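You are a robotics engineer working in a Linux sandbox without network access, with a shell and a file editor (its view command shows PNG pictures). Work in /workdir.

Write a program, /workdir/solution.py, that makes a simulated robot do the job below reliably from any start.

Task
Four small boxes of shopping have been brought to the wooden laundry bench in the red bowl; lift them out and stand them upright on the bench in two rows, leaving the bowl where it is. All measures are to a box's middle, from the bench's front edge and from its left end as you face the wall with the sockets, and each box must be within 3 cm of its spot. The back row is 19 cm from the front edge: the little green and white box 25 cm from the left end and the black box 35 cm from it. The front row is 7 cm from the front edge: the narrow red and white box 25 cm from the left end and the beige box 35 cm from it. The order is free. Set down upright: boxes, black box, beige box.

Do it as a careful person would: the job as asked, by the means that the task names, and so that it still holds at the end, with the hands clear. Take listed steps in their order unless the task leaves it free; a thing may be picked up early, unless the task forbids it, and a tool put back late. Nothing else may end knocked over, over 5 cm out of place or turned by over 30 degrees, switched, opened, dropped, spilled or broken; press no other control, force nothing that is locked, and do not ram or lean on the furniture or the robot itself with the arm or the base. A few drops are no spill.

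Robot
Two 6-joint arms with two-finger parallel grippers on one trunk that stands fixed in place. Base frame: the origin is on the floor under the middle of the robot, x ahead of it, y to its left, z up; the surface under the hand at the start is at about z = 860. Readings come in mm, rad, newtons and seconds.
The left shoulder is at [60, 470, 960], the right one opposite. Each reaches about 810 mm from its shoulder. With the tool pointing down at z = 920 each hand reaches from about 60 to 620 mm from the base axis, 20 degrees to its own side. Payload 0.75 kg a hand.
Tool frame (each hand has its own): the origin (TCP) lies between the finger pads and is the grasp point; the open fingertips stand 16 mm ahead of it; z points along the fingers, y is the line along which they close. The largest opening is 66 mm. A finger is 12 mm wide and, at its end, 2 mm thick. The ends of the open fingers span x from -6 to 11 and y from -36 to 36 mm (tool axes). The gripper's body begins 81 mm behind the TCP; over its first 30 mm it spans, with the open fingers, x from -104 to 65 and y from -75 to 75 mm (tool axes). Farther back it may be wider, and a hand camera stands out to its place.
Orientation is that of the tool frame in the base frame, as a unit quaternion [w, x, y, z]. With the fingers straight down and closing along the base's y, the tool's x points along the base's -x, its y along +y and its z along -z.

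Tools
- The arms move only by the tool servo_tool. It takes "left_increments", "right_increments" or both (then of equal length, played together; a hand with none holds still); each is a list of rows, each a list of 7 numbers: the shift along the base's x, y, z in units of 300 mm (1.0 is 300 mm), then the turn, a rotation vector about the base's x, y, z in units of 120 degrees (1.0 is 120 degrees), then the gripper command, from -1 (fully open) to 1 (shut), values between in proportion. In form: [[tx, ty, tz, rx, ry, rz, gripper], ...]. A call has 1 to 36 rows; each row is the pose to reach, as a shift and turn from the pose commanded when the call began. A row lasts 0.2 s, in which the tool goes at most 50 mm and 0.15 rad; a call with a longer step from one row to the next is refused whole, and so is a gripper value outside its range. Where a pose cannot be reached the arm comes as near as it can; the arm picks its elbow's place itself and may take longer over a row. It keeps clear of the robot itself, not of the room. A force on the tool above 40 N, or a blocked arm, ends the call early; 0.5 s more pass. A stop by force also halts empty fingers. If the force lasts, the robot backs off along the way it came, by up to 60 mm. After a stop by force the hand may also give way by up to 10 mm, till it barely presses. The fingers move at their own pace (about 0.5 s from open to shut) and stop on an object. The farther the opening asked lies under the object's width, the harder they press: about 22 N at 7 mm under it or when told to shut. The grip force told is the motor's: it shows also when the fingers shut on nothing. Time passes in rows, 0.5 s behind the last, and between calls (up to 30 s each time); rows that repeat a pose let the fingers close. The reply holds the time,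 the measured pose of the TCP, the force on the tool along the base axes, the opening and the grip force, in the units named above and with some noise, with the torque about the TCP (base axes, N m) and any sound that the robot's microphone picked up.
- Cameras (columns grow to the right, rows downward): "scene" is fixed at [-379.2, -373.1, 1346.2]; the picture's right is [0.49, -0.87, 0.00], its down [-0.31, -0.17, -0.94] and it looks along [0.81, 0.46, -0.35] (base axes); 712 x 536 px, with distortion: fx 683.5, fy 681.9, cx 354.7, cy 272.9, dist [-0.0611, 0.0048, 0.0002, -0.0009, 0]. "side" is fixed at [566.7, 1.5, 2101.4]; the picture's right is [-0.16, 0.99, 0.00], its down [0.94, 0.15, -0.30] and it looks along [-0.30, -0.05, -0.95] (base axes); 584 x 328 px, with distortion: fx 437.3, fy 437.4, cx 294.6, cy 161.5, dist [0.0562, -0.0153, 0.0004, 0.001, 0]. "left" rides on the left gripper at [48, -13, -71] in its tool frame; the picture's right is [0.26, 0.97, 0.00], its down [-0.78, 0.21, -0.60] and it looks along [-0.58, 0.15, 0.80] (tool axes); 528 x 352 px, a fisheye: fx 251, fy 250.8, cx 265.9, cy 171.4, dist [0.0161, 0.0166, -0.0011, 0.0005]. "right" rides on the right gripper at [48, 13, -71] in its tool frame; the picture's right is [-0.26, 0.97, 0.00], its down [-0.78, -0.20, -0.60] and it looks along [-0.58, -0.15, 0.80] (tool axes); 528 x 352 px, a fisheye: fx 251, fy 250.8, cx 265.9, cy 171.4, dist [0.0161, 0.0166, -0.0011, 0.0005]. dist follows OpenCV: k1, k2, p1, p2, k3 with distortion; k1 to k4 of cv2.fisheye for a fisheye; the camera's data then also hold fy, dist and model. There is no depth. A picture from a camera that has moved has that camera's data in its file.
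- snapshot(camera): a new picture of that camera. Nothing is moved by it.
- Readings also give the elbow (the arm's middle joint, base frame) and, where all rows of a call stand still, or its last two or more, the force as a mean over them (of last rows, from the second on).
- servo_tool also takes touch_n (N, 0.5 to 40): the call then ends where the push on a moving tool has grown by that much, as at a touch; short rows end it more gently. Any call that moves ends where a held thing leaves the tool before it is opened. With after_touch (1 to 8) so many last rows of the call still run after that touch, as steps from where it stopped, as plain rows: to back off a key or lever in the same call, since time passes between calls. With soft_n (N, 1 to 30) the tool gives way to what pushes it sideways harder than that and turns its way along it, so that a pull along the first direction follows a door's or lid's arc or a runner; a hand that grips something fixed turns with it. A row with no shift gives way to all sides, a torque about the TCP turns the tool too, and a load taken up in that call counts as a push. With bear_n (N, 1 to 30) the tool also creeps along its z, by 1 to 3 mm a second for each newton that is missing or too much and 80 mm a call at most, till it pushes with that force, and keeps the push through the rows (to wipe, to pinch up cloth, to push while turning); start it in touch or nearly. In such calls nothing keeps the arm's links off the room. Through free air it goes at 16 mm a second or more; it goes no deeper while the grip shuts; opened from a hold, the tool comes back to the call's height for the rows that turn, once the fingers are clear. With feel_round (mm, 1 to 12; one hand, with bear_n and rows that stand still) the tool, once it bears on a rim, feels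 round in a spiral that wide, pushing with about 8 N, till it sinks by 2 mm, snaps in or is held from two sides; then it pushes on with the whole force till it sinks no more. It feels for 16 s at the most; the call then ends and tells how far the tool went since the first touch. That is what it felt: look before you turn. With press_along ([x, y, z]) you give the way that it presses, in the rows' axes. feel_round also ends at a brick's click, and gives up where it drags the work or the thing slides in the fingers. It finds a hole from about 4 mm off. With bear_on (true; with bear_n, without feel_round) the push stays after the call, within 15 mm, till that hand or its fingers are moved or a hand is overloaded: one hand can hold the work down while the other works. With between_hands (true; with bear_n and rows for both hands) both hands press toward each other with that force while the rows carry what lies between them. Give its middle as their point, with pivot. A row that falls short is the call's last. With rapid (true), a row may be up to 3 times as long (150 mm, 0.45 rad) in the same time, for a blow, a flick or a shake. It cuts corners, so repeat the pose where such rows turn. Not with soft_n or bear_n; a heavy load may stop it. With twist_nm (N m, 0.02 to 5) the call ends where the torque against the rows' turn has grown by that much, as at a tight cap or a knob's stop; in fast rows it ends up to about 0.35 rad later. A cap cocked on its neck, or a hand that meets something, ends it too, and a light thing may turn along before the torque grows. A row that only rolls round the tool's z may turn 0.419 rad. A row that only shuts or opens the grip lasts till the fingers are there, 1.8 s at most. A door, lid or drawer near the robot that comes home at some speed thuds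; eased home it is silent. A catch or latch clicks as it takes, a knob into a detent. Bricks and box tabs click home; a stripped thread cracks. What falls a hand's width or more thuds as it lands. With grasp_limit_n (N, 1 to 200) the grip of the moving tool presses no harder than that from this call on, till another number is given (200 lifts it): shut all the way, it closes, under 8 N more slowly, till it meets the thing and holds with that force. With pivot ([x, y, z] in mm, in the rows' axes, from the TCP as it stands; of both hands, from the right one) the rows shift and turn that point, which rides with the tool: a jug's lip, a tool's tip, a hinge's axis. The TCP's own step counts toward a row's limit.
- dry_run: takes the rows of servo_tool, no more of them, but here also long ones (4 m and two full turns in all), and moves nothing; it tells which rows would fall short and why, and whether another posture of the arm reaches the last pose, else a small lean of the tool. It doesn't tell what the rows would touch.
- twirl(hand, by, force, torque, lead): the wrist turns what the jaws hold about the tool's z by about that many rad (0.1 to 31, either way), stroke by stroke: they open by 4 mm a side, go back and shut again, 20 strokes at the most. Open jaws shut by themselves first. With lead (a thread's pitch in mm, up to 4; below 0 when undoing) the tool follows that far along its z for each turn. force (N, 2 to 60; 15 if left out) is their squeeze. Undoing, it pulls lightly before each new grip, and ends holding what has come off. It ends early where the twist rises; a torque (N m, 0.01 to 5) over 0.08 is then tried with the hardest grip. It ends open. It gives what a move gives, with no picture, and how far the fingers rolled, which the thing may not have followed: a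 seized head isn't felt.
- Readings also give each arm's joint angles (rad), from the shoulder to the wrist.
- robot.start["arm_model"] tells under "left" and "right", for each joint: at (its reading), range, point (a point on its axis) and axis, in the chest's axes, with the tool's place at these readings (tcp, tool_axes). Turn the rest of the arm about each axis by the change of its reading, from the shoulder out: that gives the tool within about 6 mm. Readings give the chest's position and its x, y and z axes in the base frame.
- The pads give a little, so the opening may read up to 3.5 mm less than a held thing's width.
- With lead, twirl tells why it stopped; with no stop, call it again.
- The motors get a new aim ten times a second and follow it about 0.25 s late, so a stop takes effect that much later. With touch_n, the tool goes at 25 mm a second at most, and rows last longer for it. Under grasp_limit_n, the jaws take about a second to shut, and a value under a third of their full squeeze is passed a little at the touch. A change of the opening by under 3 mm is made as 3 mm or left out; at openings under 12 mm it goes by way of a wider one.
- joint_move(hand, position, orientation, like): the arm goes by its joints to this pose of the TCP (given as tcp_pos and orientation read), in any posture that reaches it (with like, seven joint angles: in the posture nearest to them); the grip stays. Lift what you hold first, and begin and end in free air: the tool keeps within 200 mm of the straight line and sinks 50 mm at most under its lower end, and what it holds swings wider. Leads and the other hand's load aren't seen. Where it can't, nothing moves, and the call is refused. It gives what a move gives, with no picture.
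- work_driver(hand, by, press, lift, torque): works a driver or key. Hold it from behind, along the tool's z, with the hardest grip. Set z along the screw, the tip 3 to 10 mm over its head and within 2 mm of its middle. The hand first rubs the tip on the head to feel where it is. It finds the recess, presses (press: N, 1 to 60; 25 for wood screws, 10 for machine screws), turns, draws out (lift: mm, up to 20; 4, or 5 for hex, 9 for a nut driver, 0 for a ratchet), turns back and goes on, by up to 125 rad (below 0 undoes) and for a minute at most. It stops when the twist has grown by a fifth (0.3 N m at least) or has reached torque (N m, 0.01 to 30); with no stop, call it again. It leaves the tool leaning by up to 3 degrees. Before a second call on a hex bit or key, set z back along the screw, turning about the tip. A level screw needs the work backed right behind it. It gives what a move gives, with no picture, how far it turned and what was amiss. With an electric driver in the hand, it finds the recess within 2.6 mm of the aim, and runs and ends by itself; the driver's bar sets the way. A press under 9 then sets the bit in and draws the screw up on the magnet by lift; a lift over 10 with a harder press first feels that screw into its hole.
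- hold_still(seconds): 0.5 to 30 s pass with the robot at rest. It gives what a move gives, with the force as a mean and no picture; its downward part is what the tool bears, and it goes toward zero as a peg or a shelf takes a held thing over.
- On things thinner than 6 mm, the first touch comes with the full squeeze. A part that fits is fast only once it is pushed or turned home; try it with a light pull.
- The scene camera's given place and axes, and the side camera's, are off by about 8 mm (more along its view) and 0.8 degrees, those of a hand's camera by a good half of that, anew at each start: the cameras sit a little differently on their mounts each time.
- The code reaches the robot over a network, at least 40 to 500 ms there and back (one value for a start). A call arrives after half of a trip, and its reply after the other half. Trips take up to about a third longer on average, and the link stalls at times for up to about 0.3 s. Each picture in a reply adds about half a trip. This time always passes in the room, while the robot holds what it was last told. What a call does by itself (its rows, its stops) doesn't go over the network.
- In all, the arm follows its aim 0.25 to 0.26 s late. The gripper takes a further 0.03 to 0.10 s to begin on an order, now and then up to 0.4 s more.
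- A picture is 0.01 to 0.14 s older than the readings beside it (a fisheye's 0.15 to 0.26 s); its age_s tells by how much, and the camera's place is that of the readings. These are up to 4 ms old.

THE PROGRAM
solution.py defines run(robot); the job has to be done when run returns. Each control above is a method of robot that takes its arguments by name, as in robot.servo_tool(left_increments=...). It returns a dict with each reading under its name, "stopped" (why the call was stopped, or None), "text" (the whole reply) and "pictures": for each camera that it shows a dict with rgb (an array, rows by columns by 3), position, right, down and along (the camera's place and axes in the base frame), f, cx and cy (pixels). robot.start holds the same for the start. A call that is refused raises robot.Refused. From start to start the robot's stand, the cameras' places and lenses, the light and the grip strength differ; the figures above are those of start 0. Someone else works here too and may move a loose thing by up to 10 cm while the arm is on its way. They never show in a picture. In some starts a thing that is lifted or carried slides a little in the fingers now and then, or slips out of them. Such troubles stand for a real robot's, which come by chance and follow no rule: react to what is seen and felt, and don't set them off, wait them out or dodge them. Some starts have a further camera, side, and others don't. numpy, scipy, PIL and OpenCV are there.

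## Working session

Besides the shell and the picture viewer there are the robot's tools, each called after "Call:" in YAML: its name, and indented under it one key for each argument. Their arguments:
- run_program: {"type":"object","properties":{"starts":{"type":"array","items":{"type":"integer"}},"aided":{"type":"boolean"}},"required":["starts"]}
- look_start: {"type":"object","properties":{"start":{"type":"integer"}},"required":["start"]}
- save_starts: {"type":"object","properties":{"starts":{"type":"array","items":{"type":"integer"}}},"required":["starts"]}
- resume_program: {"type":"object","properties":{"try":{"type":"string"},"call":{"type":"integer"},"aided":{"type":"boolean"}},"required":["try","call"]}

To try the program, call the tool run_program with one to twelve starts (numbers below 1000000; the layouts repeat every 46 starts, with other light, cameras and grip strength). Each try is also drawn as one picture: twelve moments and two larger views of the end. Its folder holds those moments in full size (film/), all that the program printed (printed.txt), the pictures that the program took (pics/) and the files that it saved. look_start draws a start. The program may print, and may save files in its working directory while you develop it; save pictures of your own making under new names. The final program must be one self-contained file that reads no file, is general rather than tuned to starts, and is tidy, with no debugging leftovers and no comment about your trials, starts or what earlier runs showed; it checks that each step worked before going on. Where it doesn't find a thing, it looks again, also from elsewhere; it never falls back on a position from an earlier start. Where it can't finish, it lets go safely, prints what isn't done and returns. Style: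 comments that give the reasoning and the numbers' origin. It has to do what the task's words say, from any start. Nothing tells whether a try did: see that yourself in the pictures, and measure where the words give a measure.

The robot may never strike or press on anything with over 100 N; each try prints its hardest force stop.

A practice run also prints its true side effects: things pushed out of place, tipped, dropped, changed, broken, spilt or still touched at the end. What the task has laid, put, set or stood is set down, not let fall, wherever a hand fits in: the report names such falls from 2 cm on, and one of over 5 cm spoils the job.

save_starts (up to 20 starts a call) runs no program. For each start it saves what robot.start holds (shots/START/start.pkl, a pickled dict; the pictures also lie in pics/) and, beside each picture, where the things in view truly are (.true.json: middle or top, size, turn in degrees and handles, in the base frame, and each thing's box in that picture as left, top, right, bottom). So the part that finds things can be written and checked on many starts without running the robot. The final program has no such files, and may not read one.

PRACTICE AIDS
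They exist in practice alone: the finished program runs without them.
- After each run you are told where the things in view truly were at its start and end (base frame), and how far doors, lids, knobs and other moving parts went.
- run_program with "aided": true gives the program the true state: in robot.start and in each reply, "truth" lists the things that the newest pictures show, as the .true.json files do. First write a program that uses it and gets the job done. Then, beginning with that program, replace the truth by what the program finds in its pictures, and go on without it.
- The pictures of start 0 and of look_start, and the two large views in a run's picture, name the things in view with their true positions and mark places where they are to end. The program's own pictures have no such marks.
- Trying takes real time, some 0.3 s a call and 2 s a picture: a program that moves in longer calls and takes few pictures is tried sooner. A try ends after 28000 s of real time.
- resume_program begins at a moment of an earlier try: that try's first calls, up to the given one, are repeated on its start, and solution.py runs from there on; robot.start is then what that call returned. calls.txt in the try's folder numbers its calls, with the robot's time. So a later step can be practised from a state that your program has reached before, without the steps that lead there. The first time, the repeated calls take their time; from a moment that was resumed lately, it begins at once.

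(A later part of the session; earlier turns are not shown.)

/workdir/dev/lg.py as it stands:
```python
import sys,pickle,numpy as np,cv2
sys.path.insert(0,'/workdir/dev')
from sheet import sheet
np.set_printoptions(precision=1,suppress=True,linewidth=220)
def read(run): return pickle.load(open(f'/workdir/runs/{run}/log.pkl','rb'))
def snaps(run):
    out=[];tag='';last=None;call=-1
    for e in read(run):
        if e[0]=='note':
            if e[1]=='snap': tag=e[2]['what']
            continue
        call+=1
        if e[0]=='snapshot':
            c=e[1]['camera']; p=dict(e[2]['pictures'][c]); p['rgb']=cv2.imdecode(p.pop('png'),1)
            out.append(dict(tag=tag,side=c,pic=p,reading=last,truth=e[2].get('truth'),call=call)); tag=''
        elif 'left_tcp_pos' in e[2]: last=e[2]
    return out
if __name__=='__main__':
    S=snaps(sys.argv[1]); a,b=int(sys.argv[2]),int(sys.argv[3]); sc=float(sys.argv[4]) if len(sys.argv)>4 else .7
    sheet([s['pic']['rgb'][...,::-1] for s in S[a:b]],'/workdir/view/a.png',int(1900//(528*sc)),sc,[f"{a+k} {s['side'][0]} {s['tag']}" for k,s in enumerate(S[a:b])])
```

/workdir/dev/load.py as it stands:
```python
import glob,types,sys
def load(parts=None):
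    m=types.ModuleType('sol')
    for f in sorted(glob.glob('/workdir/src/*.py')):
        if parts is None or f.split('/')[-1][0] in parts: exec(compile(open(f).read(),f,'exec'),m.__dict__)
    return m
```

Call:
run_program:
  starts: [76,77,78,79,80,81,82,83,84,85]
  aided: true

```text
start 76: the program ran to its end; ended at 516 s after 178 calls; force stops 0; side effects: plasters box tipped; plasters box was dropped, not set down; plasters box was let fall 13 cm into its place; picture: runs/032_start76/film.png
truly, at the start (base frame, mm): laces box middle [315.0, -160.0, 924.0], turned -90.0 degrees; laundry bench top [441.0, -570.0, 860.0], turned -90.0 degrees; floss box middle [405.0, -160.0, 899.0], turned -90.0 degrees; black dye box middle [405.0, -250.0, 914.0], turned -90.0 degrees; plasters box middle [315.0, -250.0, 914.0], turned -90.0 degrees; washing up bowl middle [360.0, -250.0, 935.0], turned 0.0 degrees; comb middle [520.0, -30.0, 862.0], turned -90.0 degrees; folded glasses middle [570.0, 190.0, 881.0], turned -90.0 degrees; toothbrush middle [620.0, -243.0, 869.0], turned 180.0 degrees; wristwatch middle [620.0, 20.0, 865.0], turned -90.0 degrees; rechargeable battery middle [580.0, -480.0, 885.0], turned -90.0 degrees; laundry bench left top drawer middle [399.0, 25.0, 659.0], slid to 0.0 (shut 0.0, open 390.0); ultraviolet steriliser start button middle [707.0, -240.0, 900.0], slid to -0.0 (shut 0.0, open 3.0)
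truly, at the end (base frame, mm): laces box middle [272.0, 84.0, 920.0], turned 0.0 degrees; floss box middle [394.0, 77.0, 895.0], turned 90.0 degrees; black dye box middle [391.0, -19.0, 910.0], turned -91.0 degrees; plasters box middle [284.0, -295.0, 879.0], turned -27.0 degrees; washing up bowl middle [360.0, -250.0, 935.0], turned 0.0 degrees; bathroom door handle middle [240.0, 659.0, 1009.0], turned to -0.0 degrees (shut 0.0, open 40.0); door latch bolt middle [146.0, 656.0, 1009.0], slid to -0.0 (shut 0.0, open 9.0); rechargeable battery middle [565.0, -440.0, 885.0], turned -90.0 degrees; mouth guard middle [529.0, -220.0, 865.0], turned -90.0 degrees; rechargeable battery middle [580.0, -400.0, 885.0], turned -90.0 degrees; bathroom door middle [559.0, 670.0, 1032.0], turned to 92.0 degrees (shut 0.0, open 100.0); rechargeable battery middle [580.0, -480.0, 885.0], turned -90.0 degrees; toothbrush middle [620.0, -243.0, 869.0], turned 180.0 degrees; folded glasses middle [570.0, 190.0, 881.0], turned -90.0 degrees; handkerchief middle [554.0, -615.0, 861.0], its own corners [[469.0, -526.0, 862.0], [465.0, -689.0, 862.0], [629.0, -699.0, 861.0], [634.0, -534.0, 862.0]], 100% lying open; sponge middle [643.0, 271.0, 876.0]
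truly, parts that move: laundry bench left top drawer slides from 0 (shut) to 390 (open) mm: 0 at the start, 0 to 0 on the way, 0 at the end; ultraviolet steriliser start button slides from 0 (shut) to 3 (open) mm: -0 at the start, -0 to -0 on the way, -0 at the end; bathroom door handle turns from 0 (shut) to 40 (open) degrees: -0 at the start, -0 to -0 on the way, -0 at the end; door latch bolt slides from 0 (shut) to 9 (open) mm: -0 at the start, -0 to -0 on the way, -0 at the end; bathroom door turns from 0 (shut) to 100 (open) degrees: 92 at the start, 92 to 92 on the way, 92 at the end; battery charger contact lid turns from 0 (shut) to 160 (open) degrees: -0 at the start, -0 to -0 on the way, -0 at the end; ultraviolet steriliser lid turns from 0 (shut) to 100 (open) degrees: -0 at the start, -0 to -0 on the way, -0 at the end; ultrasonic cleaner start button slides from 0 (shut) to 3 (open) mm: -0 at the start, -0 to -0 on the way, -0 at the end
Trying again: test drop of beige at [ 313. -253. 1095.].
Not done (what is left was not found, or has no safe grip). Not on its spot: the beige box.

start 77: the program ran to its end; ended at 675 s after 232 calls; force stops 0; side effects: none; picture: runs/032_start77/film.png
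truly, at the start (base frame, mm): laces box middle [315.0, -60.0, 924.0], turned -90.0 degrees; floss box middle [405.0, -60.0, 899.0], turned -90.0 degrees; black dye box middle [405.0, -150.0, 914.0], turned -90.0 degrees; plasters box middle [315.0, -150.0, 914.0], turned -90.0 degrees; washing up bowl middle [360.0, -150.0, 935.0], turned 0.0 degrees; comb middle [520.0, 70.0, 862.0], turned -90.0 degrees; folded glasses middle [570.0, 290.0, 881.0], turned -90.0 degrees; mouth guard middle [530.0, -120.0, 865.0], turned -90.0 degrees; wristwatch middle [620.0, 120.0, 865.0], turned -90.0 degrees; laundry bench left top drawer middle [399.0, 125.0, 659.0], slid to 0.0 (shut 0.0, open 390.0); sponge middle [642.0, 371.0, 876.0]; ultrasonic cleaner start button middle [712.0, 200.0, 915.0], slid to -0.0 (shut 0.0, open 3.0); toothbrush middle [620.0, -142.0, 869.0], turned -180.0 degrees
truly, at the end (base frame, mm): laces box middle [275.0, 167.0, 920.0], turned 150.0 degrees; laundry bench top [441.0, -470.0, 860.0], turned -90.0 degrees; floss box middle [393.0, 178.0, 895.0], turned -90.0 degrees; black dye box middle [391.0, 77.0, 910.0], turned -89.0 degrees; plasters box middle [267.0, 68.0, 910.0], turned -89.0 degrees; washing up bowl middle [359.0, -148.0, 935.0], turned 0.0 degrees; comb middle [520.0, 70.0, 862.0], turned -90.0 degrees; rechargeable battery middle [565.0, -340.0, 885.0], turned -90.0 degrees; rechargeable battery middle [580.0, -380.0, 885.0], turned -90.0 degrees; handkerchief middle [554.0, -515.0, 861.0], its own corners [[469.0, -426.0, 862.0], [465.0, -589.0, 862.0], [629.0, -599.0, 861.0], [634.0, -434.0, 862.0]], 100% lying open; rechargeable battery middle [580.0, -300.0, 885.0], turned -90.0 degrees; folded glasses middle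 [570.0, 290.0, 881.0], turned -90.0 degrees; wristwatch middle [620.0, 120.0, 865.0], turned -90.0 degrees; electric toothbrush head middle [676.0, -575.0, 1065.0], turned to -0.0 degrees (shut 0.0, open 360.0); mouth guard middle [530.0, -120.0, 865.0], turned -90.0 degrees; electric toothbrush middle [685.0, -575.0, 965.0], turned -90.0 degrees
truly, parts that move: laundry bench left top drawer slides from 0 (shut) to 390 (open) mm: 0 at the start, 0 to 0 on the way, 0 at the end; ultrasonic cleaner start button slides from 0 (shut) to 3 (open) mm: -0 at the start, -0 to -0 on the way, -0 at the end; bathroom door handle turns from 0 (shut) to 40 (open) degrees: -0 at the start, -0 to -0 on the way, -0 at the end; bathroom door turns from 0 (shut) to 100 (open) degrees: 92 at the start, 92 to 92 on the way, 92 at the end; ultraviolet steriliser start button slides from 0 (shut) to 3 (open) mm: -0 at the start, -0 to -0 on the way, -0 at the end; battery charger contact lid turns from 0 (shut) to 160 (open) degrees: -0 at the start, -0 to -0 on the way, -0 at the end; ultraviolet steriliser lid turns from 0 (shut) to 100 (open) degrees: -0 at the start, -0 to -0 on the way, -0 at the end; ultrasonic cleaner lid turns from 0 (shut) to 100 (open) degrees: -0 at the start, -0 to -0 on the way, -0 at the end
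Trying again: test drop of red at [ 313.  -57. 1111.].
All four boxes stand on their spots.

start 78: the program ran to its end; ended at 900 s after 368 calls; force stops 0; side effects: none; picture: runs/032_start78/film.png
truly, at the start (base frame, mm): laces box middle [315.0, -110.0, 924.0], turned -90.0 degrees; laundry bench top [441.0, -520.0, 860.0], turned -90.0 degrees; floss box middle [405.0, -110.0, 899.0], turned -90.0 degrees; black dye box middle [405.0, -200.0, 914.0], turned -90.0 degrees; plasters box middle [315.0, -200.0, 914.0], turned -90.0 degrees; washing up bowl middle [360.0, -200.0, 935.0], turned 0.0 degrees; comb middle [520.0, 20.0, 862.0], turned -90.0 degrees; folded glasses middle [570.0, 240.0, 881.0], turned -90.0 degrees; toothbrush middle [620.0, -193.0, 869.0], turned 180.0 degrees; rechargeable battery middle [580.0, -350.0, 885.0], turned -90.0 degrees; wristwatch middle [620.0, 70.0, 865.0], turned -90.0 degrees; rechargeable battery middle [565.0, -390.0, 885.0], turned -90.0 degrees; rechargeable battery middle [580.0, -430.0, 885.0], turned -90.0 degrees; ultraviolet steriliser start button middle [707.0, -190.0, 900.0], slid to -0.0 (shut 0.0, open 3.0)
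truly, at the end (base frame, mm): laces box middle [270.0, 133.0, 920.0], turned 180.0 degrees; laundry bench top [441.0, -520.0, 860.0], turned -90.0 degrees; floss box middle [392.0, 130.0, 895.0], turned -89.0 degrees; black dye box middle [390.0, 29.0, 910.0], turned -90.0 degrees; plasters box middle [270.0, 30.0, 910.0], turned -90.0 degrees; washing up bowl middle [360.0, -200.0, 935.0], turned 0.0 degrees; rechargeable battery middle [565.0, -390.0, 885.0], turned -90.0 degrees; rechargeable battery middle [580.0, -430.0, 885.0], turned -90.0 degrees; comb middle [520.0, 20.0, 862.0], turned -90.0 degrees; rechargeable battery middle [580.0, -350.0, 885.0], turned -90.0 degrees; handkerchief middle [554.0, -565.0, 861.0], its own corners [[469.0, -476.0, 862.0], [465.0, -639.0, 862.0], [629.0, -649.0, 861.0], [634.0, -484.0, 862.0]], 100% lying open; folded glasses middle [570.0, 240.0, 881.0], turned -90.0 degrees; wristwatch middle [620.0, 70.0, 865.0], turned -90.0 degrees; electric toothbrush head middle [675.0, -625.0, 1065.0], turned to -0.0 degrees (shut 0.0, open 360.0)
truly, parts that move: ultraviolet steriliser start button slides from 0 (shut) to 3 (open) mm: -0 at the start, -0 to -0 on the way, -0 at the end; bathroom door handle turns from 0 (shut) to 40 (open) degrees: -0 at the start, -0 to -0 on the way, -0 at the end; bathroom door turns from 0 (shut) to 100 (open) degrees: 92 at the start, 92 to 92 on the way, 92 at the end; door latch bolt slides from 0 (shut) to 9 (open) mm: -0 at the start, -0 to -0 on the way, -0 at the end; electric toothbrush head turns from 0 (shut) to 360 (open) degrees: -0 at the start, -0 to -0 on the way, -0 at the end; ultrasonic cleaner start button slides from 0 (shut) to 3 (open) mm: -0 at the start, -0 to -0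 on the way, -0 at the end; laundry bench left top drawer slides from 0 (shut) to 390 (open) mm: 0 at the start, 0 to 0 on the way, 0 at the end; ultraviolet steriliser lid turns from 0 (shut) to 100 (open) degrees: -0 at the start, -0 to -0 on the way, -0 at the end
Trying again: a box slipped out of the right hand.
Trying again: test drop of green at [ 244.   12. 1060.].
Trying again: a box slipped out of the left hand.
All four boxes stand on their spots.

start 79: the program ran to its end; ended at 457 s after 171 calls; force stops 0; side effects: none; picture: runs/032_start79/film.png
truly, at the start (base frame, mm): laces box middle [315.0, -160.0, 924.0], turned -90.0 degrees; laundry bench top [441.0, -570.0, 860.0], turned -90.0 degrees; floss box middle [405.0, -160.0, 899.0], turned -90.0 degrees; black dye box middle [405.0, -250.0, 914.0], turned -90.0 degrees; plasters box middle [315.0, -250.0, 914.0], turned -90.0 degrees; washing up bowl middle [360.0, -250.0, 935.0], turned 0.0 degrees; comb middle [520.0, -30.0, 862.0], turned -90.0 degrees; folded glasses middle [570.0, 190.0, 881.0], turned -90.0 degrees; wristwatch middle [620.0, 20.0, 865.0], turned -90.0 degrees; laundry bench left top drawer middle [399.0, 25.0, 659.0], slid to 0.0 (shut 0.0, open 390.0); rechargeable battery middle [580.0, -400.0, 885.0], turned -90.0 degrees; rechargeable battery middle [565.0, -440.0, 885.0], turned -90.0 degrees; toothbrush middle [620.0, -242.0, 869.0], turned -180.0 degrees
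truly, at the end (base frame, mm): laces box middle [271.0, 76.0, 920.0], turned -91.0 degrees; laundry bench top [441.0, -570.0, 860.0], turned -90.0 degrees; floss box middle [391.0, 76.0, 895.0], turned 90.0 degrees; black dye box middle [392.0, -21.0, 910.0], turned -91.0 degrees; plasters box middle [274.0, -20.0, 910.0], turned -91.0 degrees; washing up bowl middle [360.0, -250.0, 935.0], turned 0.0 degrees; rechargeable battery middle [565.0, -440.0, 885.0], turned -90.0 degrees; rechargeable battery middle [580.0, -400.0, 885.0], turned -90.0 degrees; rechargeable battery middle [580.0, -480.0, 885.0], turned -90.0 degrees; comb middle [520.0, -30.0, 862.0], turned -90.0 degrees; folded glasses middle [570.0, 190.0, 881.0], turned -90.0 degrees; handkerchief middle [554.0, -615.0, 861.0], its own corners [[469.0, -526.0, 862.0], [465.0, -689.0, 862.0], [629.0, -699.0, 861.0], [634.0, -534.0, 862.0]], 100% lying open; toothbrush middle [620.0, -242.0, 869.0], turned -180.0 degrees; wristwatch middle [620.0, 20.0, 865.0], turned -90.0 degrees; electric toothbrush head middle [676.0, -675.0, 1065.0], turned to -0.0 degrees (shut 0.0, open 360.0)
truly, parts that move: laundry bench left top drawer slides from 0 (shut) to 390 (open) mm: 0 at the start, 0 to 0 on the way, 0 at the end; bathroom door handle turns from 0 (shut) to 40 (open) degrees: -0 at the start, -0 to -0 on the way, -0 at the end; door latch bolt slides from 0 (shut) to 9 (open) mm: -0 at the start, -0 to -0 on the way, -0 at the end; bathroom door turns from 0 (shut) to 100 (open) degrees: 92 at the start, 92 to 92 on the way, 92 at the end; ultraviolet steriliser start button slides from 0 (shut) to 3 (open) mm: -0 at the start, -0 to -0 on the way, -0 at the end; ultrasonic cleaner start button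 slides from 0 (shut) to 3 (open) mm: -0 at the start, -0 to -0 on the way, -0 at the end; electric toothbrush head turns from 0 (shut) to 360 (open) degrees: -0 at the start, -0 to -0 on the way, -0 at the end
Trying again: test drop of black at [ 404. -253. 1107.].
Trying again: there is too little room at the beige box.
All four boxes stand on their spots.

start 80: the program ran to its end; ended at 797 s after 316 calls; force stops 0; side effects: none; picture: runs/032_start80/film.png
truly, at the start (base frame, mm): laces box middle [315.0, -60.0, 924.0], turned -90.0 degrees; floss box middle [405.0, -60.0, 899.0], turned -90.0 degrees; black dye box middle [405.0, -150.0, 914.0], turned -90.0 degrees; plasters box middle [315.0, -150.0, 914.0], turned -90.0 degrees; washing up bowl middle [360.0, -150.0, 935.0], turned 0.0 degrees; comb middle [520.0, 70.0, 862.0], turned -90.0 degrees; folded glasses middle [570.0, 290.0, 881.0], turned -90.0 degrees; wristwatch middle [620.0, 120.0, 865.0], turned -90.0 degrees; toothbrush middle [620.0, -142.0, 869.0], turned -180.0 degrees; rechargeable battery middle [580.0, -300.0, 885.0], turned -90.0 degrees; laundry bench left top drawer middle [399.0, 125.0, 659.0], slid to 0.0 (shut 0.0, open 390.0); ultrasonic cleaner start button middle [712.0, 200.0, 915.0], slid to -0.0 (shut 0.0, open 3.0); sponge middle [642.0, 371.0, 876.0]
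truly, at the end (base frame, mm): laces box middle [273.0, 183.0, 920.0], turned 180.0 degrees; laundry bench top [441.0, -470.0, 860.0], turned -90.0 degrees; floss box middle [391.0, 179.0, 895.0], turned -89.0 degrees; black dye box middle [391.0, 79.0, 910.0], turned -90.0 degrees; plasters box middle [271.0, 79.0, 910.0], turned -90.0 degrees; washing up bowl middle [360.0, -150.0, 935.0], turned 0.0 degrees; comb middle [520.0, 70.0, 862.0], turned -90.0 degrees; rechargeable battery middle [565.0, -340.0, 885.0], turned -90.0 degrees; rechargeable battery middle [580.0, -380.0, 885.0], turned -90.0 degrees; handkerchief middle [554.0, -515.0, 861.0], its own corners [[469.0, -426.0, 862.0], [465.0, -589.0, 862.0], [629.0, -599.0, 861.0], [634.0, -434.0, 862.0]], 100% lying open; folded glasses middle [570.0, 290.0, 881.0], turned -90.0 degrees; rechargeable battery middle [580.0, -300.0, 885.0], turned -90.0 degrees; wristwatch middle [620.0, 120.0, 865.0], turned -90.0 degrees; electric toothbrush head middle [676.0, -575.0, 1065.0], turned to -0.0 degrees (shut 0.0, open 360.0); ultrasonic cleaner start button middle [712.0, 200.0, 915.0], slid to -0.0 (shut 0.0, open 3.0); electric toothbrush middle [685.0, -575.0, 965.0], turned -90.0 degrees
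truly, parts that move: laundry bench left top drawer slides from 0 (shut) to 390 (open) mm: 0 at the start, 0 to 0 on the way, 0 at the end; ultrasonic cleaner start button slides from 0 (shut) to 3 (open) mm: -0 at the start, -0 to -0 on the way, -0 at the end; bathroom door handle turns from 0 (shut) to 40 (open) degrees: -0 at the start, -0 to -0 on the way, -0 at the end; bathroom door turns from 0 (shut) to 100 (open) degrees: 92 at the start, 92 to 92 on the way, 92 at the end; ultraviolet steriliser start button slides from 0 (shut) to 3 (open) mm: -0 at the start, -0 to -0 on the way, -0 at the end; battery charger contact lid turns from 0 (shut) to 160 (open) degrees: -0 at the start, -0 to -0 on the way, -0 at the end; ultraviolet steriliser lid turns from 0 (shut) to 100 (open) degrees: -0 at the start, -0 to -0 on the way, -0 at the end; ultrasonic cleaner lid turns from 0 (shut) to 100 (open) degrees: -0 at the start, -0 to -0 on the way, -0 at the end
Trying again: test drop of green at [ 256.   53. 1036.].
All four boxes stand on their spots.

start 81: the program ran to its end; ended at 1402 s after 455 calls; force stops 0; side effects: black dye box tipped; black dye box on the floor; black dye box was dropped, not set down; picture: runs/032_start81/film.png
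truly, at the start (base frame, mm): laces box middle [315.0, -110.0, 924.0], turned -90.0 degrees; laundry bench top [441.0, -520.0, 860.0], turned -90.0 degrees; floss box middle [405.0, -110.0, 899.0], turned -90.0 degrees; black dye box middle [405.0, -200.0, 914.0], turned -90.0 degrees; plasters box middle [315.0, -200.0, 914.0], turned -90.0 degrees; washing up bowl middle [360.0, -200.0, 935.0], turned 0.0 degrees; comb middle [520.0, 20.0, 862.0], turned -90.0 degrees; folded glasses middle [570.0, 240.0, 881.0], turned -90.0 degrees; toothbrush middle [620.0, -193.0, 869.0], turned 180.0 degrees; wristwatch middle [620.0, 70.0, 865.0], turned -90.0 degrees; laundry bench left top drawer middle [399.0, 75.0, 659.0], slid to 0.0 (shut 0.0, open 390.0); rechargeable battery middle [580.0, -430.0, 885.0], turned -90.0 degrees
truly, at the end (base frame, mm): laces box middle [270.0, 127.0, 920.0], turned -180.0 degrees; laundry bench top [441.0, -520.0, 860.0], turned -90.0 degrees; floss box middle [390.0, 130.0, 895.0], turned 90.0 degrees; black dye box middle [344.0, 628.0, 25.0], turned 173.0 degrees; plasters box middle [270.0, 28.0, 910.0], turned -90.0 degrees; washing up bowl middle [360.0, -200.0, 935.0], turned 0.0 degrees; folded glasses middle [570.0, 240.0, 881.0], turned -90.0 degrees; rechargeable battery middle [565.0, -390.0, 885.0], turned -90.0 degrees; rechargeable battery middle [580.0, -430.0, 885.0], turned -90.0 degrees; rechargeable battery middle [580.0, -350.0, 885.0], turned -90.0 degrees; handkerchief middle [554.0, -565.0, 861.0], its own corners [[469.0, -476.0, 862.0], [465.0, -639.0, 862.0], [629.0, -649.0, 861.0], [634.0, -484.0, 862.0]], 100% lying open; sponge middle [643.0, 321.0, 876.0]; comb middle [520.0, 20.0, 862.0], turned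 -90.0 degrees; mouth guard middle [529.0, -170.0, 865.0], turned -90.0 degrees; electric toothbrush head middle [675.0, -625.0, 1065.0], turned to -0.0 degrees (shut 0.0, open 360.0); wristwatch middle [620.0, 70.0, 865.0], turned -90.0 degrees
truly, parts that move: laundry bench left top drawer slides from 0 (shut) to 390 (open) mm: 0 at the start, 0 to 0 on the way, 0 at the end; bathroom door handle turns from 0 (shut) to 40 (open) degrees: -0 at the start, -0 to -0 on the way, -0 at the end; door latch bolt slides from 0 (shut) to 9 (open) mm: -0 at the start, -0 to -0 on the way, -0 at the end; bathroom door turns from 0 (shut) to 100 (open) degrees: 92 at the start, 92 to 92 on the way, 92 at the end; ultraviolet steriliser start button slides from 0 (shut) to 3 (open) mm: -0 at the start, -0 to -0 on the way, -0 at the end; battery charger contact lid turns from 0 (shut) to 160 (open) degrees: -0 at the start, -0 to -0 on the way, -0 at the end; electric toothbrush head turns from 0 (shut) to 360 (open) degrees: -0 at the start, -0 to -0 on the way, -0 at the end; ultraviolet steriliser lid turns from 0 (shut) to 100 (open) degrees: -0 at the start, -0 to -0 on the way, -0 at the end
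Trying again: test drop of green at [ 293.  -31. 1098.].
Trying again: a box slipped out of the left hand.
Not done (what is left was not found, or has no safe grip). Not on its spot: the black box.

start 82: the program ran to its end; ended at 489 s after 236 calls; force stops 0; side effects: none; picture: runs/032_start82/film.png
truly, at the start (base frame, mm): laces box middle [315.0, -160.0, 924.0], turned -90.0 degrees; laundry bench top [441.0, -570.0, 860.0], turned -90.0 degrees; floss box middle [405.0, -160.0, 899.0], turned -90.0 degrees; black dye box middle [405.0, -250.0, 914.0], turned -90.0 degrees; plasters box middle [315.0, -250.0, 914.0], turned -90.0 degrees; washing up bowl middle [360.0, -250.0, 935.0], turned 0.0 degrees; comb middle [520.0, -30.0, 862.0], turned -90.0 degrees; folded glasses middle [570.0, 190.0, 881.0], turned -90.0 degrees; wristwatch middle [620.0, 20.0, 865.0], turned -90.0 degrees; laundry bench left top drawer middle [399.0, 25.0, 659.0], slid to 0.0 (shut 0.0, open 390.0)
truly, at the end (base frame, mm): laces box middle [271.0, 77.0, 920.0], turned -180.0 degrees; laundry bench top [441.0, -570.0, 860.0], turned -90.0 degrees; floss box middle [392.0, 79.0, 895.0], turned 90.0 degrees; black dye box middle [389.0, -22.0, 910.0], turned -90.0 degrees; plasters box middle [273.0, -20.0, 910.0], turned -90.0 degrees; washing up bowl middle [360.0, -250.0, 935.0], turned 0.0 degrees; rechargeable battery middle [565.0, -440.0, 885.0], turned -90.0 degrees; rechargeable battery middle [580.0, -480.0, 885.0], turned -90.0 degrees; comb middle [520.0, -30.0, 862.0], turned -90.0 degrees; folded glasses middle [570.0, 190.0, 881.0], turned -90.0 degrees; handkerchief middle [554.0, -615.0, 861.0], its own corners [[469.0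, -526.0, 862.0], [465.0, -689.0, 862.0], [629.0, -699.0, 861.0], [634.0, -534.0, 862.0]], 100% lying open; toothbrush middle [620.0, -243.0, 869.0], turned 180.0 degrees; wristwatch middle [620.0, 20.0, 865.0], turned -90.0 degrees; electric toothbrush head middle [675.0, -675.0, 1065.0], turned to -0.0 degrees (shut 0.0, open 360.0)
truly, parts that move: laundry bench left top drawer slides from 0 (shut) to 390 (open) mm: 0 at the start, 0 to 0 on the way, 0 at the end; bathroom door handle turns from 0 (shut) to 40 (open) degrees: -0 at the start, -0 to -0 on the way, -0 at the end; door latch bolt slides from 0 (shut) to 9 (open) mm: -0 at the start, -0 to -0 on the way, -0 at the end; bathroom door turns from 0 (shut) to 100 (open) degrees: 92 at the start, 92 to 92 on the way, 92 at the end; ultraviolet steriliser start button slides from 0 (shut) to 3 (open) mm: -0 at the start, -0 to -0 on the way, -0 at the end; ultraviolet steriliser lid turns from 0 (shut) to 100 (open) degrees: -0 at the start, -0 to -0 on the way, -0 at the end; battery charger contact lid turns from 0 (shut) to 160 (open) degrees: -0 at the start, -0 to -0 on the way, -0 at the end; ultrasonic cleaner start button slides from 0 (shut) to 3 (open) mm: -0 at the start, -0 to -0 on the way, -0 at the end
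Trying again: test drop of beige at [ 316. -251. 1071.].
All four boxes stand on their spots.

start 83: the program ran to its end; ended at 857 s after 364 calls; force stops 0; side effects: none; picture: runs/032_start83/film.png
truly, at the start (base frame, mm): laces box middle [315.0, -60.0, 924.0], turned -90.0 degrees; laundry bench top [441.0, -470.0, 860.0], turned -90.0 degrees; floss box middle [405.0, -60.0, 899.0], turned -90.0 degrees; black dye box middle [405.0, -150.0, 914.0], turned -90.0 degrees; plasters box middle [315.0, -150.0, 914.0], turned -90.0 degrees; washing up bowl middle [360.0, -150.0, 935.0], turned 0.0 degrees; comb middle [520.0, 70.0, 862.0], turned -90.0 degrees; folded glasses middle [570.0, 290.0, 881.0], turned -90.0 degrees; rechargeable battery middle [580.0, -300.0, 885.0], turned -90.0 degrees; wristwatch middle [620.0, 120.0, 865.0], turned -90.0 degrees; toothbrush middle [620.0, -143.0, 869.0], turned 180.0 degrees; rechargeable battery middle [565.0, -340.0, 885.0], turned -90.0 degrees
truly, at the end (base frame, mm): laces box middle [272.0, 178.0, 920.0], turned -90.0 degrees; laundry bench top [441.0, -470.0, 860.0], turned -90.0 degrees; floss box middle [389.0, 179.0, 895.0], turned -90.0 degrees; black dye box middle [392.0, 78.0, 910.0], turned -89.0 degrees; plasters box middle [272.0, 80.0, 910.0], turned -90.0 degrees; washing up bowl middle [360.0, -150.0, 935.0], turned 0.0 degrees; comb middle [520.0, 70.0, 862.0], turned -90.0 degrees; rechargeable battery middle [565.0, -340.0, 885.0], turned -90.0 degrees; rechargeable battery middle [580.0, -380.0, 885.0], turned -90.0 degrees; handkerchief middle [554.0, -515.0, 861.0], its own corners [[469.0, -426.0, 862.0], [465.0, -589.0, 862.0], [629.0, -599.0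, 861.0], [634.0, -434.0, 862.0]], 100% lying open; folded glasses middle [570.0, 290.0, 881.0], turned -90.0 degrees; rechargeable battery middle [580.0, -300.0, 885.0], turned -90.0 degrees; wristwatch middle [620.0, 120.0, 865.0], turned -90.0 degrees; electric toothbrush head middle [675.0, -575.0, 1065.0], turned to -0.0 degrees (shut 0.0, open 360.0); bobbin middle [550.0, -680.0, 866.0], turned -90.0 degrees; ultrasonic cleaner start button middle [712.0, 200.0, 915.0], slid to -0.0 (shut 0.0, open 3.0)
truly, parts that move: bathroom door handle turns from 0 (shut) to 40 (open) degrees: -0 at the start, -0 to -0 on the way, -0 at the end; bathroom door turns from 0 (shut) to 100 (open) degrees: 92 at the start, 92 to 92 on the way, 92 at the end; ultraviolet steriliser start button slides from 0 (shut) to 3 (open) mm: -0 at the start, -0 to -0 on the way, -0 at the end; battery charger contact lid turns from 0 (shut) to 160 (open) degrees: -0 at the start, -0 to -0 on the way, -0 at the end; electric toothbrush head turns from 0 (shut) to 360 (open) degrees: -0 at the start, -0 to -0 on the way, -0 at the end; ultrasonic cleaner start button slides from 0 (shut) to 3 (open) mm: -0 at the start, -0 to -0 on the way, -0 at the end; laundry bench left top drawer slides from 0 (shut) to 390 (open) mm: 0 at the start, 0 to 0 on the way, 0 at the end; ultraviolet steriliser lid turns from 0 (shut) to 100 (open) degrees: -0 at the start, -0 to -0 on the way, -0 at the end
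Trying again: test drop of green at [ 246.   67. 1065.].
All four boxes stand on their spots.

start 84: the program ran to its end; ended at 542 s after 177 calls; force stops 0; side effects: floss box tipped; floss box was dropped, not set down; floss box was let fall 19 cm into its place; picture: runs/032_start84/film.png
truly, at the start (base frame, mm): laces box middle [315.0, -110.0, 924.0], turned -90.0 degrees; laundry bench top [441.0, -520.0, 860.0], turned -90.0 degrees; floss box middle [405.0, -110.0, 899.0], turned -90.0 degrees; black dye box middle [405.0, -200.0, 914.0], turned -90.0 degrees; plasters box middle [315.0, -200.0, 914.0], turned -90.0 degrees; washing up bowl middle [360.0, -200.0, 935.0], turned 0.0 degrees; comb middle [520.0, 20.0, 862.0], turned -90.0 degrees; toothbrush middle [620.0, -192.0, 869.0], turned -180.0 degrees; rechargeable battery middle [580.0, -350.0, 885.0], turned -90.0 degrees; rechargeable battery middle [565.0, -390.0, 885.0], turned -90.0 degrees; folded glasses middle [570.0, 240.0, 881.0], turned -90.0 degrees; rechargeable battery middle [580.0, -430.0, 885.0], turned -90.0 degrees; wristwatch middle [620.0, 70.0, 865.0], turned -90.0 degrees; ultraviolet steriliser start button middle [707.0, -190.0, 900.0], slid to -0.0 (shut 0.0, open 3.0); laundry bench left top drawer middle [399.0, 75.0, 659.0], slid to 0.0 (shut 0.0, open 390.0)
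truly, at the end (base frame, mm): laces box middle [273.0, 133.0, 920.0], turned 180.0 degrees; laundry bench top [441.0, -520.0, 860.0], turned -90.0 degrees; floss box middle [311.0, -137.0, 876.0], turned 96.0 degrees; black dye box middle [393.0, 28.0, 910.0], turned -90.0 degrees; plasters box middle [272.0, 33.0, 910.0], turned -90.0 degrees; washing up bowl middle [360.0, -200.0, 935.0], turned 0.0 degrees; bathroom door handle middle [240.0, 709.0, 1009.0], turned to -0.0 degrees (shut 0.0, open 40.0); door latch bolt middle [145.0, 706.0, 1009.0], slid to -0.0 (shut 0.0, open 9.0); rechargeable battery middle [580.0, -350.0, 885.0], turned -90.0 degrees; rechargeable battery middle [565.0, -390.0, 885.0], turned -90.0 degrees; comb middle [520.0, 20.0, 862.0], turned -90.0 degrees; toothbrush middle [620.0, -192.0, 869.0], turned -180.0 degrees; folded glasses middle [570.0, 240.0, 881.0], turned -90.0 degrees; rechargeable battery middle [580.0, -430.0, 885.0], turned -90.0 degrees; bathroom door middle [559.0, 720.0, 1032.0], turned to 92.0 degrees (shut 0.0, open 100.0); sponge middle [642.0, 321.0, 876.0]
truly, parts that move: ultraviolet steriliser start button slides from 0 (shut) to 3 (open) mm: -0 at the start, -0 to -0 on the way, -0 at the end; laundry bench left top drawer slides from 0 (shut) to 390 (open) mm: 0 at the start, 0 to 0 on the way, 0 at the end; bathroom door handle turns from 0 (shut) to 40 (open) degrees: -0 at the start, -0 to -0 on the way, -0 at the end; electric toothbrush head turns from 0 (shut) to 360 (open) degrees: -0 at the start, -0 to -0 on the way, -0 at the end; bathroom door turns from 0 (shut) to 100 (open) degrees: 92 at the start, 92 to 92 on the way, 92 at the end; door latch bolt slides from 0 (shut) to 9 (open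) mm: -0 at the start, -0 to -0 on the way, -0 at the end; ultraviolet steriliser lid turns from 0 (shut) to 100 (open) degrees: -0 at the start, -0 to -0 on the way, -0 at the end; ultrasonic cleaner start button slides from 0 (shut) to 3 (open) mm: -0 at the start, -0 to -0 on the way, -0 at the end
Trying again: test drop of green at [ 337.  -69. 1096.].
Not done (what is left was not found, or has no safe grip). Not on its spot: the green box.

start 85: the program ran to its end; ended at 656 s after 220 calls; force stops 0; side effects: floss box tipped; floss box was dropped, not set down; floss box was let fall 8 cm into its place; picture: runs/032_start85/film.png
truly, at the start (base frame, mm): laces box middle [315.0, -60.0, 924.0], turned -90.0 degrees; laundry bench top [441.0, -470.0, 860.0], turned -90.0 degrees; floss box middle [405.0, -60.0, 899.0], turned -90.0 degrees; black dye box middle [405.0, -150.0, 914.0], turned -90.0 degrees; plasters box middle [315.0, -150.0, 914.0], turned -90.0 degrees; washing up bowl middle [360.0, -150.0, 935.0], turned 0.0 degrees; folded glasses middle [570.0, 290.0, 881.0], turned -90.0 degrees; comb middle [520.0, 70.0, 862.0], turned -90.0 degrees; wristwatch middle [620.0, 120.0, 865.0], turned -90.0 degrees; sponge middle [642.0, 371.0, 876.0]; ultrasonic cleaner start button middle [712.0, 200.0, 915.0], slid to -0.0 (shut 0.0, open 3.0); laundry bench left top drawer middle [399.0, 125.0, 659.0], slid to 0.0 (shut 0.0, open 390.0); rechargeable battery middle [580.0, -300.0, 885.0], turned -90.0 degrees; rechargeable battery middle [565.0, -340.0, 885.0], turned -90.0 degrees; toothbrush middle [620.0, -142.0, 869.0], turned -180.0 degrees; ultrasonic cleaner lid middle [788.0, 260.0, 986.0], turned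 to -0.0 degrees (shut 0.0, open 100.0)
truly, at the end (base frame, mm): laces box middle [274.0, 179.0, 920.0], turned 179.0 degrees; laundry bench top [441.0, -470.0, 860.0], turned -90.0 degrees; floss box middle [357.0, -83.0, 876.0], turned -78.0 degrees; black dye box middle [387.0, 82.0, 910.0], turned -91.0 degrees; plasters box middle [271.0, 75.0, 910.0], turned -90.0 degrees; washing up bowl middle [360.0, -150.0, 935.0], turned 0.0 degrees; rechargeable battery middle [580.0, -300.0, 885.0], turned -90.0 degrees; toothbrush middle [620.0, -142.0, 869.0], turned -180.0 degrees; rechargeable battery middle [565.0, -340.0, 885.0], turned -90.0 degrees; comb middle [520.0, 70.0, 862.0], turned -90.0 degrees; bathroom door handle middle [240.0, 759.0, 1009.0], turned to -0.0 degrees (shut 0.0, open 40.0); folded glasses middle [570.0, 290.0, 881.0], turned -90.0 degrees; rechargeable battery middle [580.0, -380.0, 885.0], turned -90.0 degrees; ultraviolet steriliser start button middle [707.0, -140.0, 900.0], slid to -0.0 (shut 0.0, open 3.0); sponge middle [642.0, 371.0, 876.0]; wristwatch middle [620.0, 120.0, 865.0], turned -90.0 degrees
truly, parts that move: ultrasonic cleaner start button slides from 0 (shut) to 3 (open) mm: -0 at the start, -0 to -0 on the way, -0 at the end; laundry bench left top drawer slides from 0 (shut) to 390 (open) mm: 0 at the start, 0 to 0 on the way, 0 at the end; ultrasonic cleaner lid turns from 0 (shut) to 100 (open) degrees: -0 at the start, -0 to -0 on the way, -0 at the end; bathroom door handle turns from 0 (shut) to 40 (open) degrees: -0 at the start, -0 to -0 on the way, -0 at the end; bathroom door turns from 0 (shut) to 100 (open) degrees: 92 at the start, 92 to 92 on the way, 92 at the end; ultraviolet steriliser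 start button slides from 0 (shut) to 3 (open) mm: -0 at the start, -0 to -0 on the way, -0 at the end; battery charger contact lid turns from 0 (shut) to 160 (open) degrees: -0 at the start, -0 to -0 on the way, -0 at the end; ultraviolet steriliser lid turns from 0 (shut) to 100 (open) degrees: -0 at the start, -0 to -0 on the way, -0 at the end
Trying again: test drop of green at [ 405.  -56. 1021.].
Not done (what is left was not found, or has no safe grip). Not on its spot: the green box.
```

```bash
cd /workdir; export OMP_NUM_THREADS=1; wc -l src/*.py | tail -1; ls runs | tail -4; for s in 76 84 85 81; do echo == $s; python3 dev/show.py 032_start$s txr | cut -c1-160 | grep -v "NOT FOUND" | head -24; done
```

```text
 1705 total
032_start82
032_start83
032_start84
032_start85
== 76
[18] t=47 black right room 15 [ 406. -252.  938.] y-90 l-0 -> [392. -23. 934.] y-91 l-0
[42] t=97 red right room 22 [ 317. -163.  940.] y90 l10 -> [280.   9. 936.] y134 l10
[66] t=177 red left room 22 [279.   7. 936.] y-135 l15 -> [276.  78. 936.] y-90 l15
[92] t=240 green right room 14 [ 407. -164.  908.] y89 l25 -> [250. -53. 904.] y-30 l25
[117] t=312 green left room 16 [251. -53. 904.] y-31 l30 -> [396.  76. 904.] y-90 l30
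[144] t=376 beige right room 19 [ 317. -253.  938.] y-91 l5 -> [277. -23. 934.] y-90 l5
   !! call 159 ['heard: thud']
   ** [159] ('test drop of beige at [ 313. -253. 1095.]',)
      recover beige true [284.0, -295.0, 879.0] tilt 90 high [30.] err [ 3. -2.  0.] up [-1.  0. -0.] votes [0.9, 0.8, 0.57]
      recover beige true [284.0, -295.0, 879.0] tilt 90 high [30.] err [ 2. -2.  0.] up [-1.  0. -0.] votes [0.68, 0.8, 0.52]
      recover beige true [284.0, -295.0, 879.0] tilt 90 high [30.] err [ 2. -1.  0.] up [-1.  0. -0.] votes [0.66, 0.8, 0.5]
   ** [178] ('what is left was not found, or has no safe grip',)
end t=515 calls 178 pictures 56
== 84
[18] t=44 black right room 16 [ 410. -203.  938.] y-90 l5 -> [250.  14. 934.] y-90 l5
[43] t=124 black left room 22 [248.  16. 923.] y-91 l15 -> [397.  27. 923.] y-91 l15
[68] t=175 red right room 22 [ 320. -113.  940.] y90 l10 -> [253.  43. 936.] y60 l10
[93] t=259 red left room 22 [251.  43. 936.] y-31 l15 -> [277. 128. 936.] y-90 l15
[118] t=313 green right room 12 [ 410. -113.  908.] y89 l25 -> [253.  -2. 904.] y-45 l25
   ** [134] ('test drop of green at [ 337.  -69. 1096.]',)
      recover green true [311.0, -137.0, 876.0] tilt 90 high [25.] err [ 6. -2.  0.] up [-1.  0. -0.] votes [0.3, 0.58, 0.23]
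[141] t=373 beige right room 15 [ 320. -202.  938.] y-90 l-0 -> [278.  28. 934.] y-90 l-0
      recover green true [311.0, -137.0, 876.0] tilt 90 high [25.] err [ 6. -3.  0.] up [-1.  0. -0.] votes [0.76, 0.57, 0.55]
      recover green true [311.0, -137.0, 876.0] tilt 90 high [25.] err [ 6. -2.  0.] up [-1.  0. -0.] votes [0.71, 0.56, 0.56]
   ** [177] ('what is left was not found, or has no safe grip',)
end t=541 calls 177 pictures 57
== 85
[18] t=44 black right room 13 [ 404. -143.  927.] y90 l15 -> [246. 108. 923.] y75 l15
[42] t=106 black left room 22 [248. 109. 923.] y-106 l15 -> [390.  80. 923.] y-90 l15
[67] t=160 red right room 21 [313. -59. 953.] y90 l25 -> [243. 126. 949.] y75 l25
[91] t=239 red left room 22 [240. 126. 936.] y-16 l15 -> [268. 181. 936.] y-90 l15
[116] t=294 green right room 11 [402. -59. 908.] y90 l30 -> [243.  65. 904.] y-15 l30
   ** [130] ('test drop of green at [ 405.  -56. 1021.]',)
      recover green true [357.0, -83.0, 876.0] tilt 90 high [25.] err [-2.  2.  0.] up [-1.  0. -0.] votes [0.26, 0.3, 0.3]
[137] t=344 beige right room 11 [ 312. -148.  927.] y90 l5 -> [243.  80. 923.] y75 l5
[161] t=419 beige left room 19 [241.  80. 934.] y74 l-15 -> [269.  81. 934.] y90 l-15
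[184] t=496 beige left room 16 [236.  87. 923.] y72 l-10 -> [269.  80. 923.] y90 l-10
      recover green true [357.0, -83.0, 876.0] tilt 90 high [25.] err [-1.  1.  0.] up [-1.  0. -0.] votes [0.72, 0.32, 0.38]
      recover green true [357.0, -83.0, 876.0] tilt 90 high [25.] err [-1.  1.  0.] up [-1.  0. -0.] votes [0.73, 0.3, 0.36]
   ** [220] ('what is left was not found, or has no safe grip',)
end t=656 calls 220 pictures 69
== 81
[18] t=45 black right room 16 [ 404. -198.  938.] y91 l5 -> [246.  56. 934.] y90 l5
[42] t=118 black left room 22 [245.  52. 923.] y-90 l15 -> [384.  27. 923.] y-90 l15
[67] t=169 red right room 22 [ 310. -113.  940.] y90 l10 -> [254.  58. 936.] y45 l10
[90] t=250 red right room 22 [ 305. -110.  940.] y89 l10 -> [252.  58. 936.] y45 l10
[113] t=325 red left room 22 [236.  41. 936.] y-30 l15 -> [262. 128. 936.] y-90 l15
[138] t=380 green right room 13 [ 399. -111.  908.] y90 l25 -> [238.  -2. 904.] y-30 l25
   !! call 154 ['heard: thud']
   ** [154] ('test drop of green at [ 293.  -31. 1098.]',)
      recover green true [221.0, -5.0, 872.0] tilt 90 high [25.] err [-6. -1.  0.] up [-1.  0.  0.] votes [0.29, 0.36, 0.0]
[161] t=444 red left room 22 [262. 132. 936.] y-0 l15 -> [419. 267. 936.] y-0 l15
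[185] t=518 black left room 22 [382.  27. 923.] y-90 l15 -> [329. 328. 923.] y-90 l15
[209] t=583 green left room 10 [235.   5. 880.] y-150 l50 -> [376. 128. 919.] y180 l-40
      recover green true [390.0, 130.0, 895.0] tilt 0 high [70.] err [-5. -2. -0.] up [0. 0. 1.] votes [0.57, 0.0, 0.0]
[239] t=650 beige right room 15 [ 310. -201.  938.] y-90 l-0 -> [264.  28. 934.] y-90 l-0
[264] t=710 red left room 21 [419. 266. 949.] y90 l15 -> [264. 128. 949.] y90 l15
[289] t=766 black left room 22 [330. 331. 923.] y-90 l15 -> [385.  27. 923.] y-90 l15
   !! call 304 stopped in row 6 (left hand): the held thing left the tool; the commanded pose is now the  
   !! call 304 ['heard: thud']
   ** [304] ('a box slipped out of the left hand',)
      recover black true [250.0, 339.0, 885.0] tilt 90 high [50.] err [-6. -1. -0.] up [-1.  0. -0.] votes [0.38, 0.0, 0.22]
[311] t=816 black left room 22 [241. 304. 933.] y85 l15 -> [234. 230. 862.] y85 l75
      recover black true [251.0, 361.0, 885.0] tilt 90 high [50.] err [-5. -1. -0.] up [-1.  0. -0.] votes [0.05, 0.79, 0.95]
[341] t=881 black left room 22 [243. 327. 933.] y85 l15 -> [236. 253. 862.] y85 l75
   !! call 360 ['heard: thud']
```

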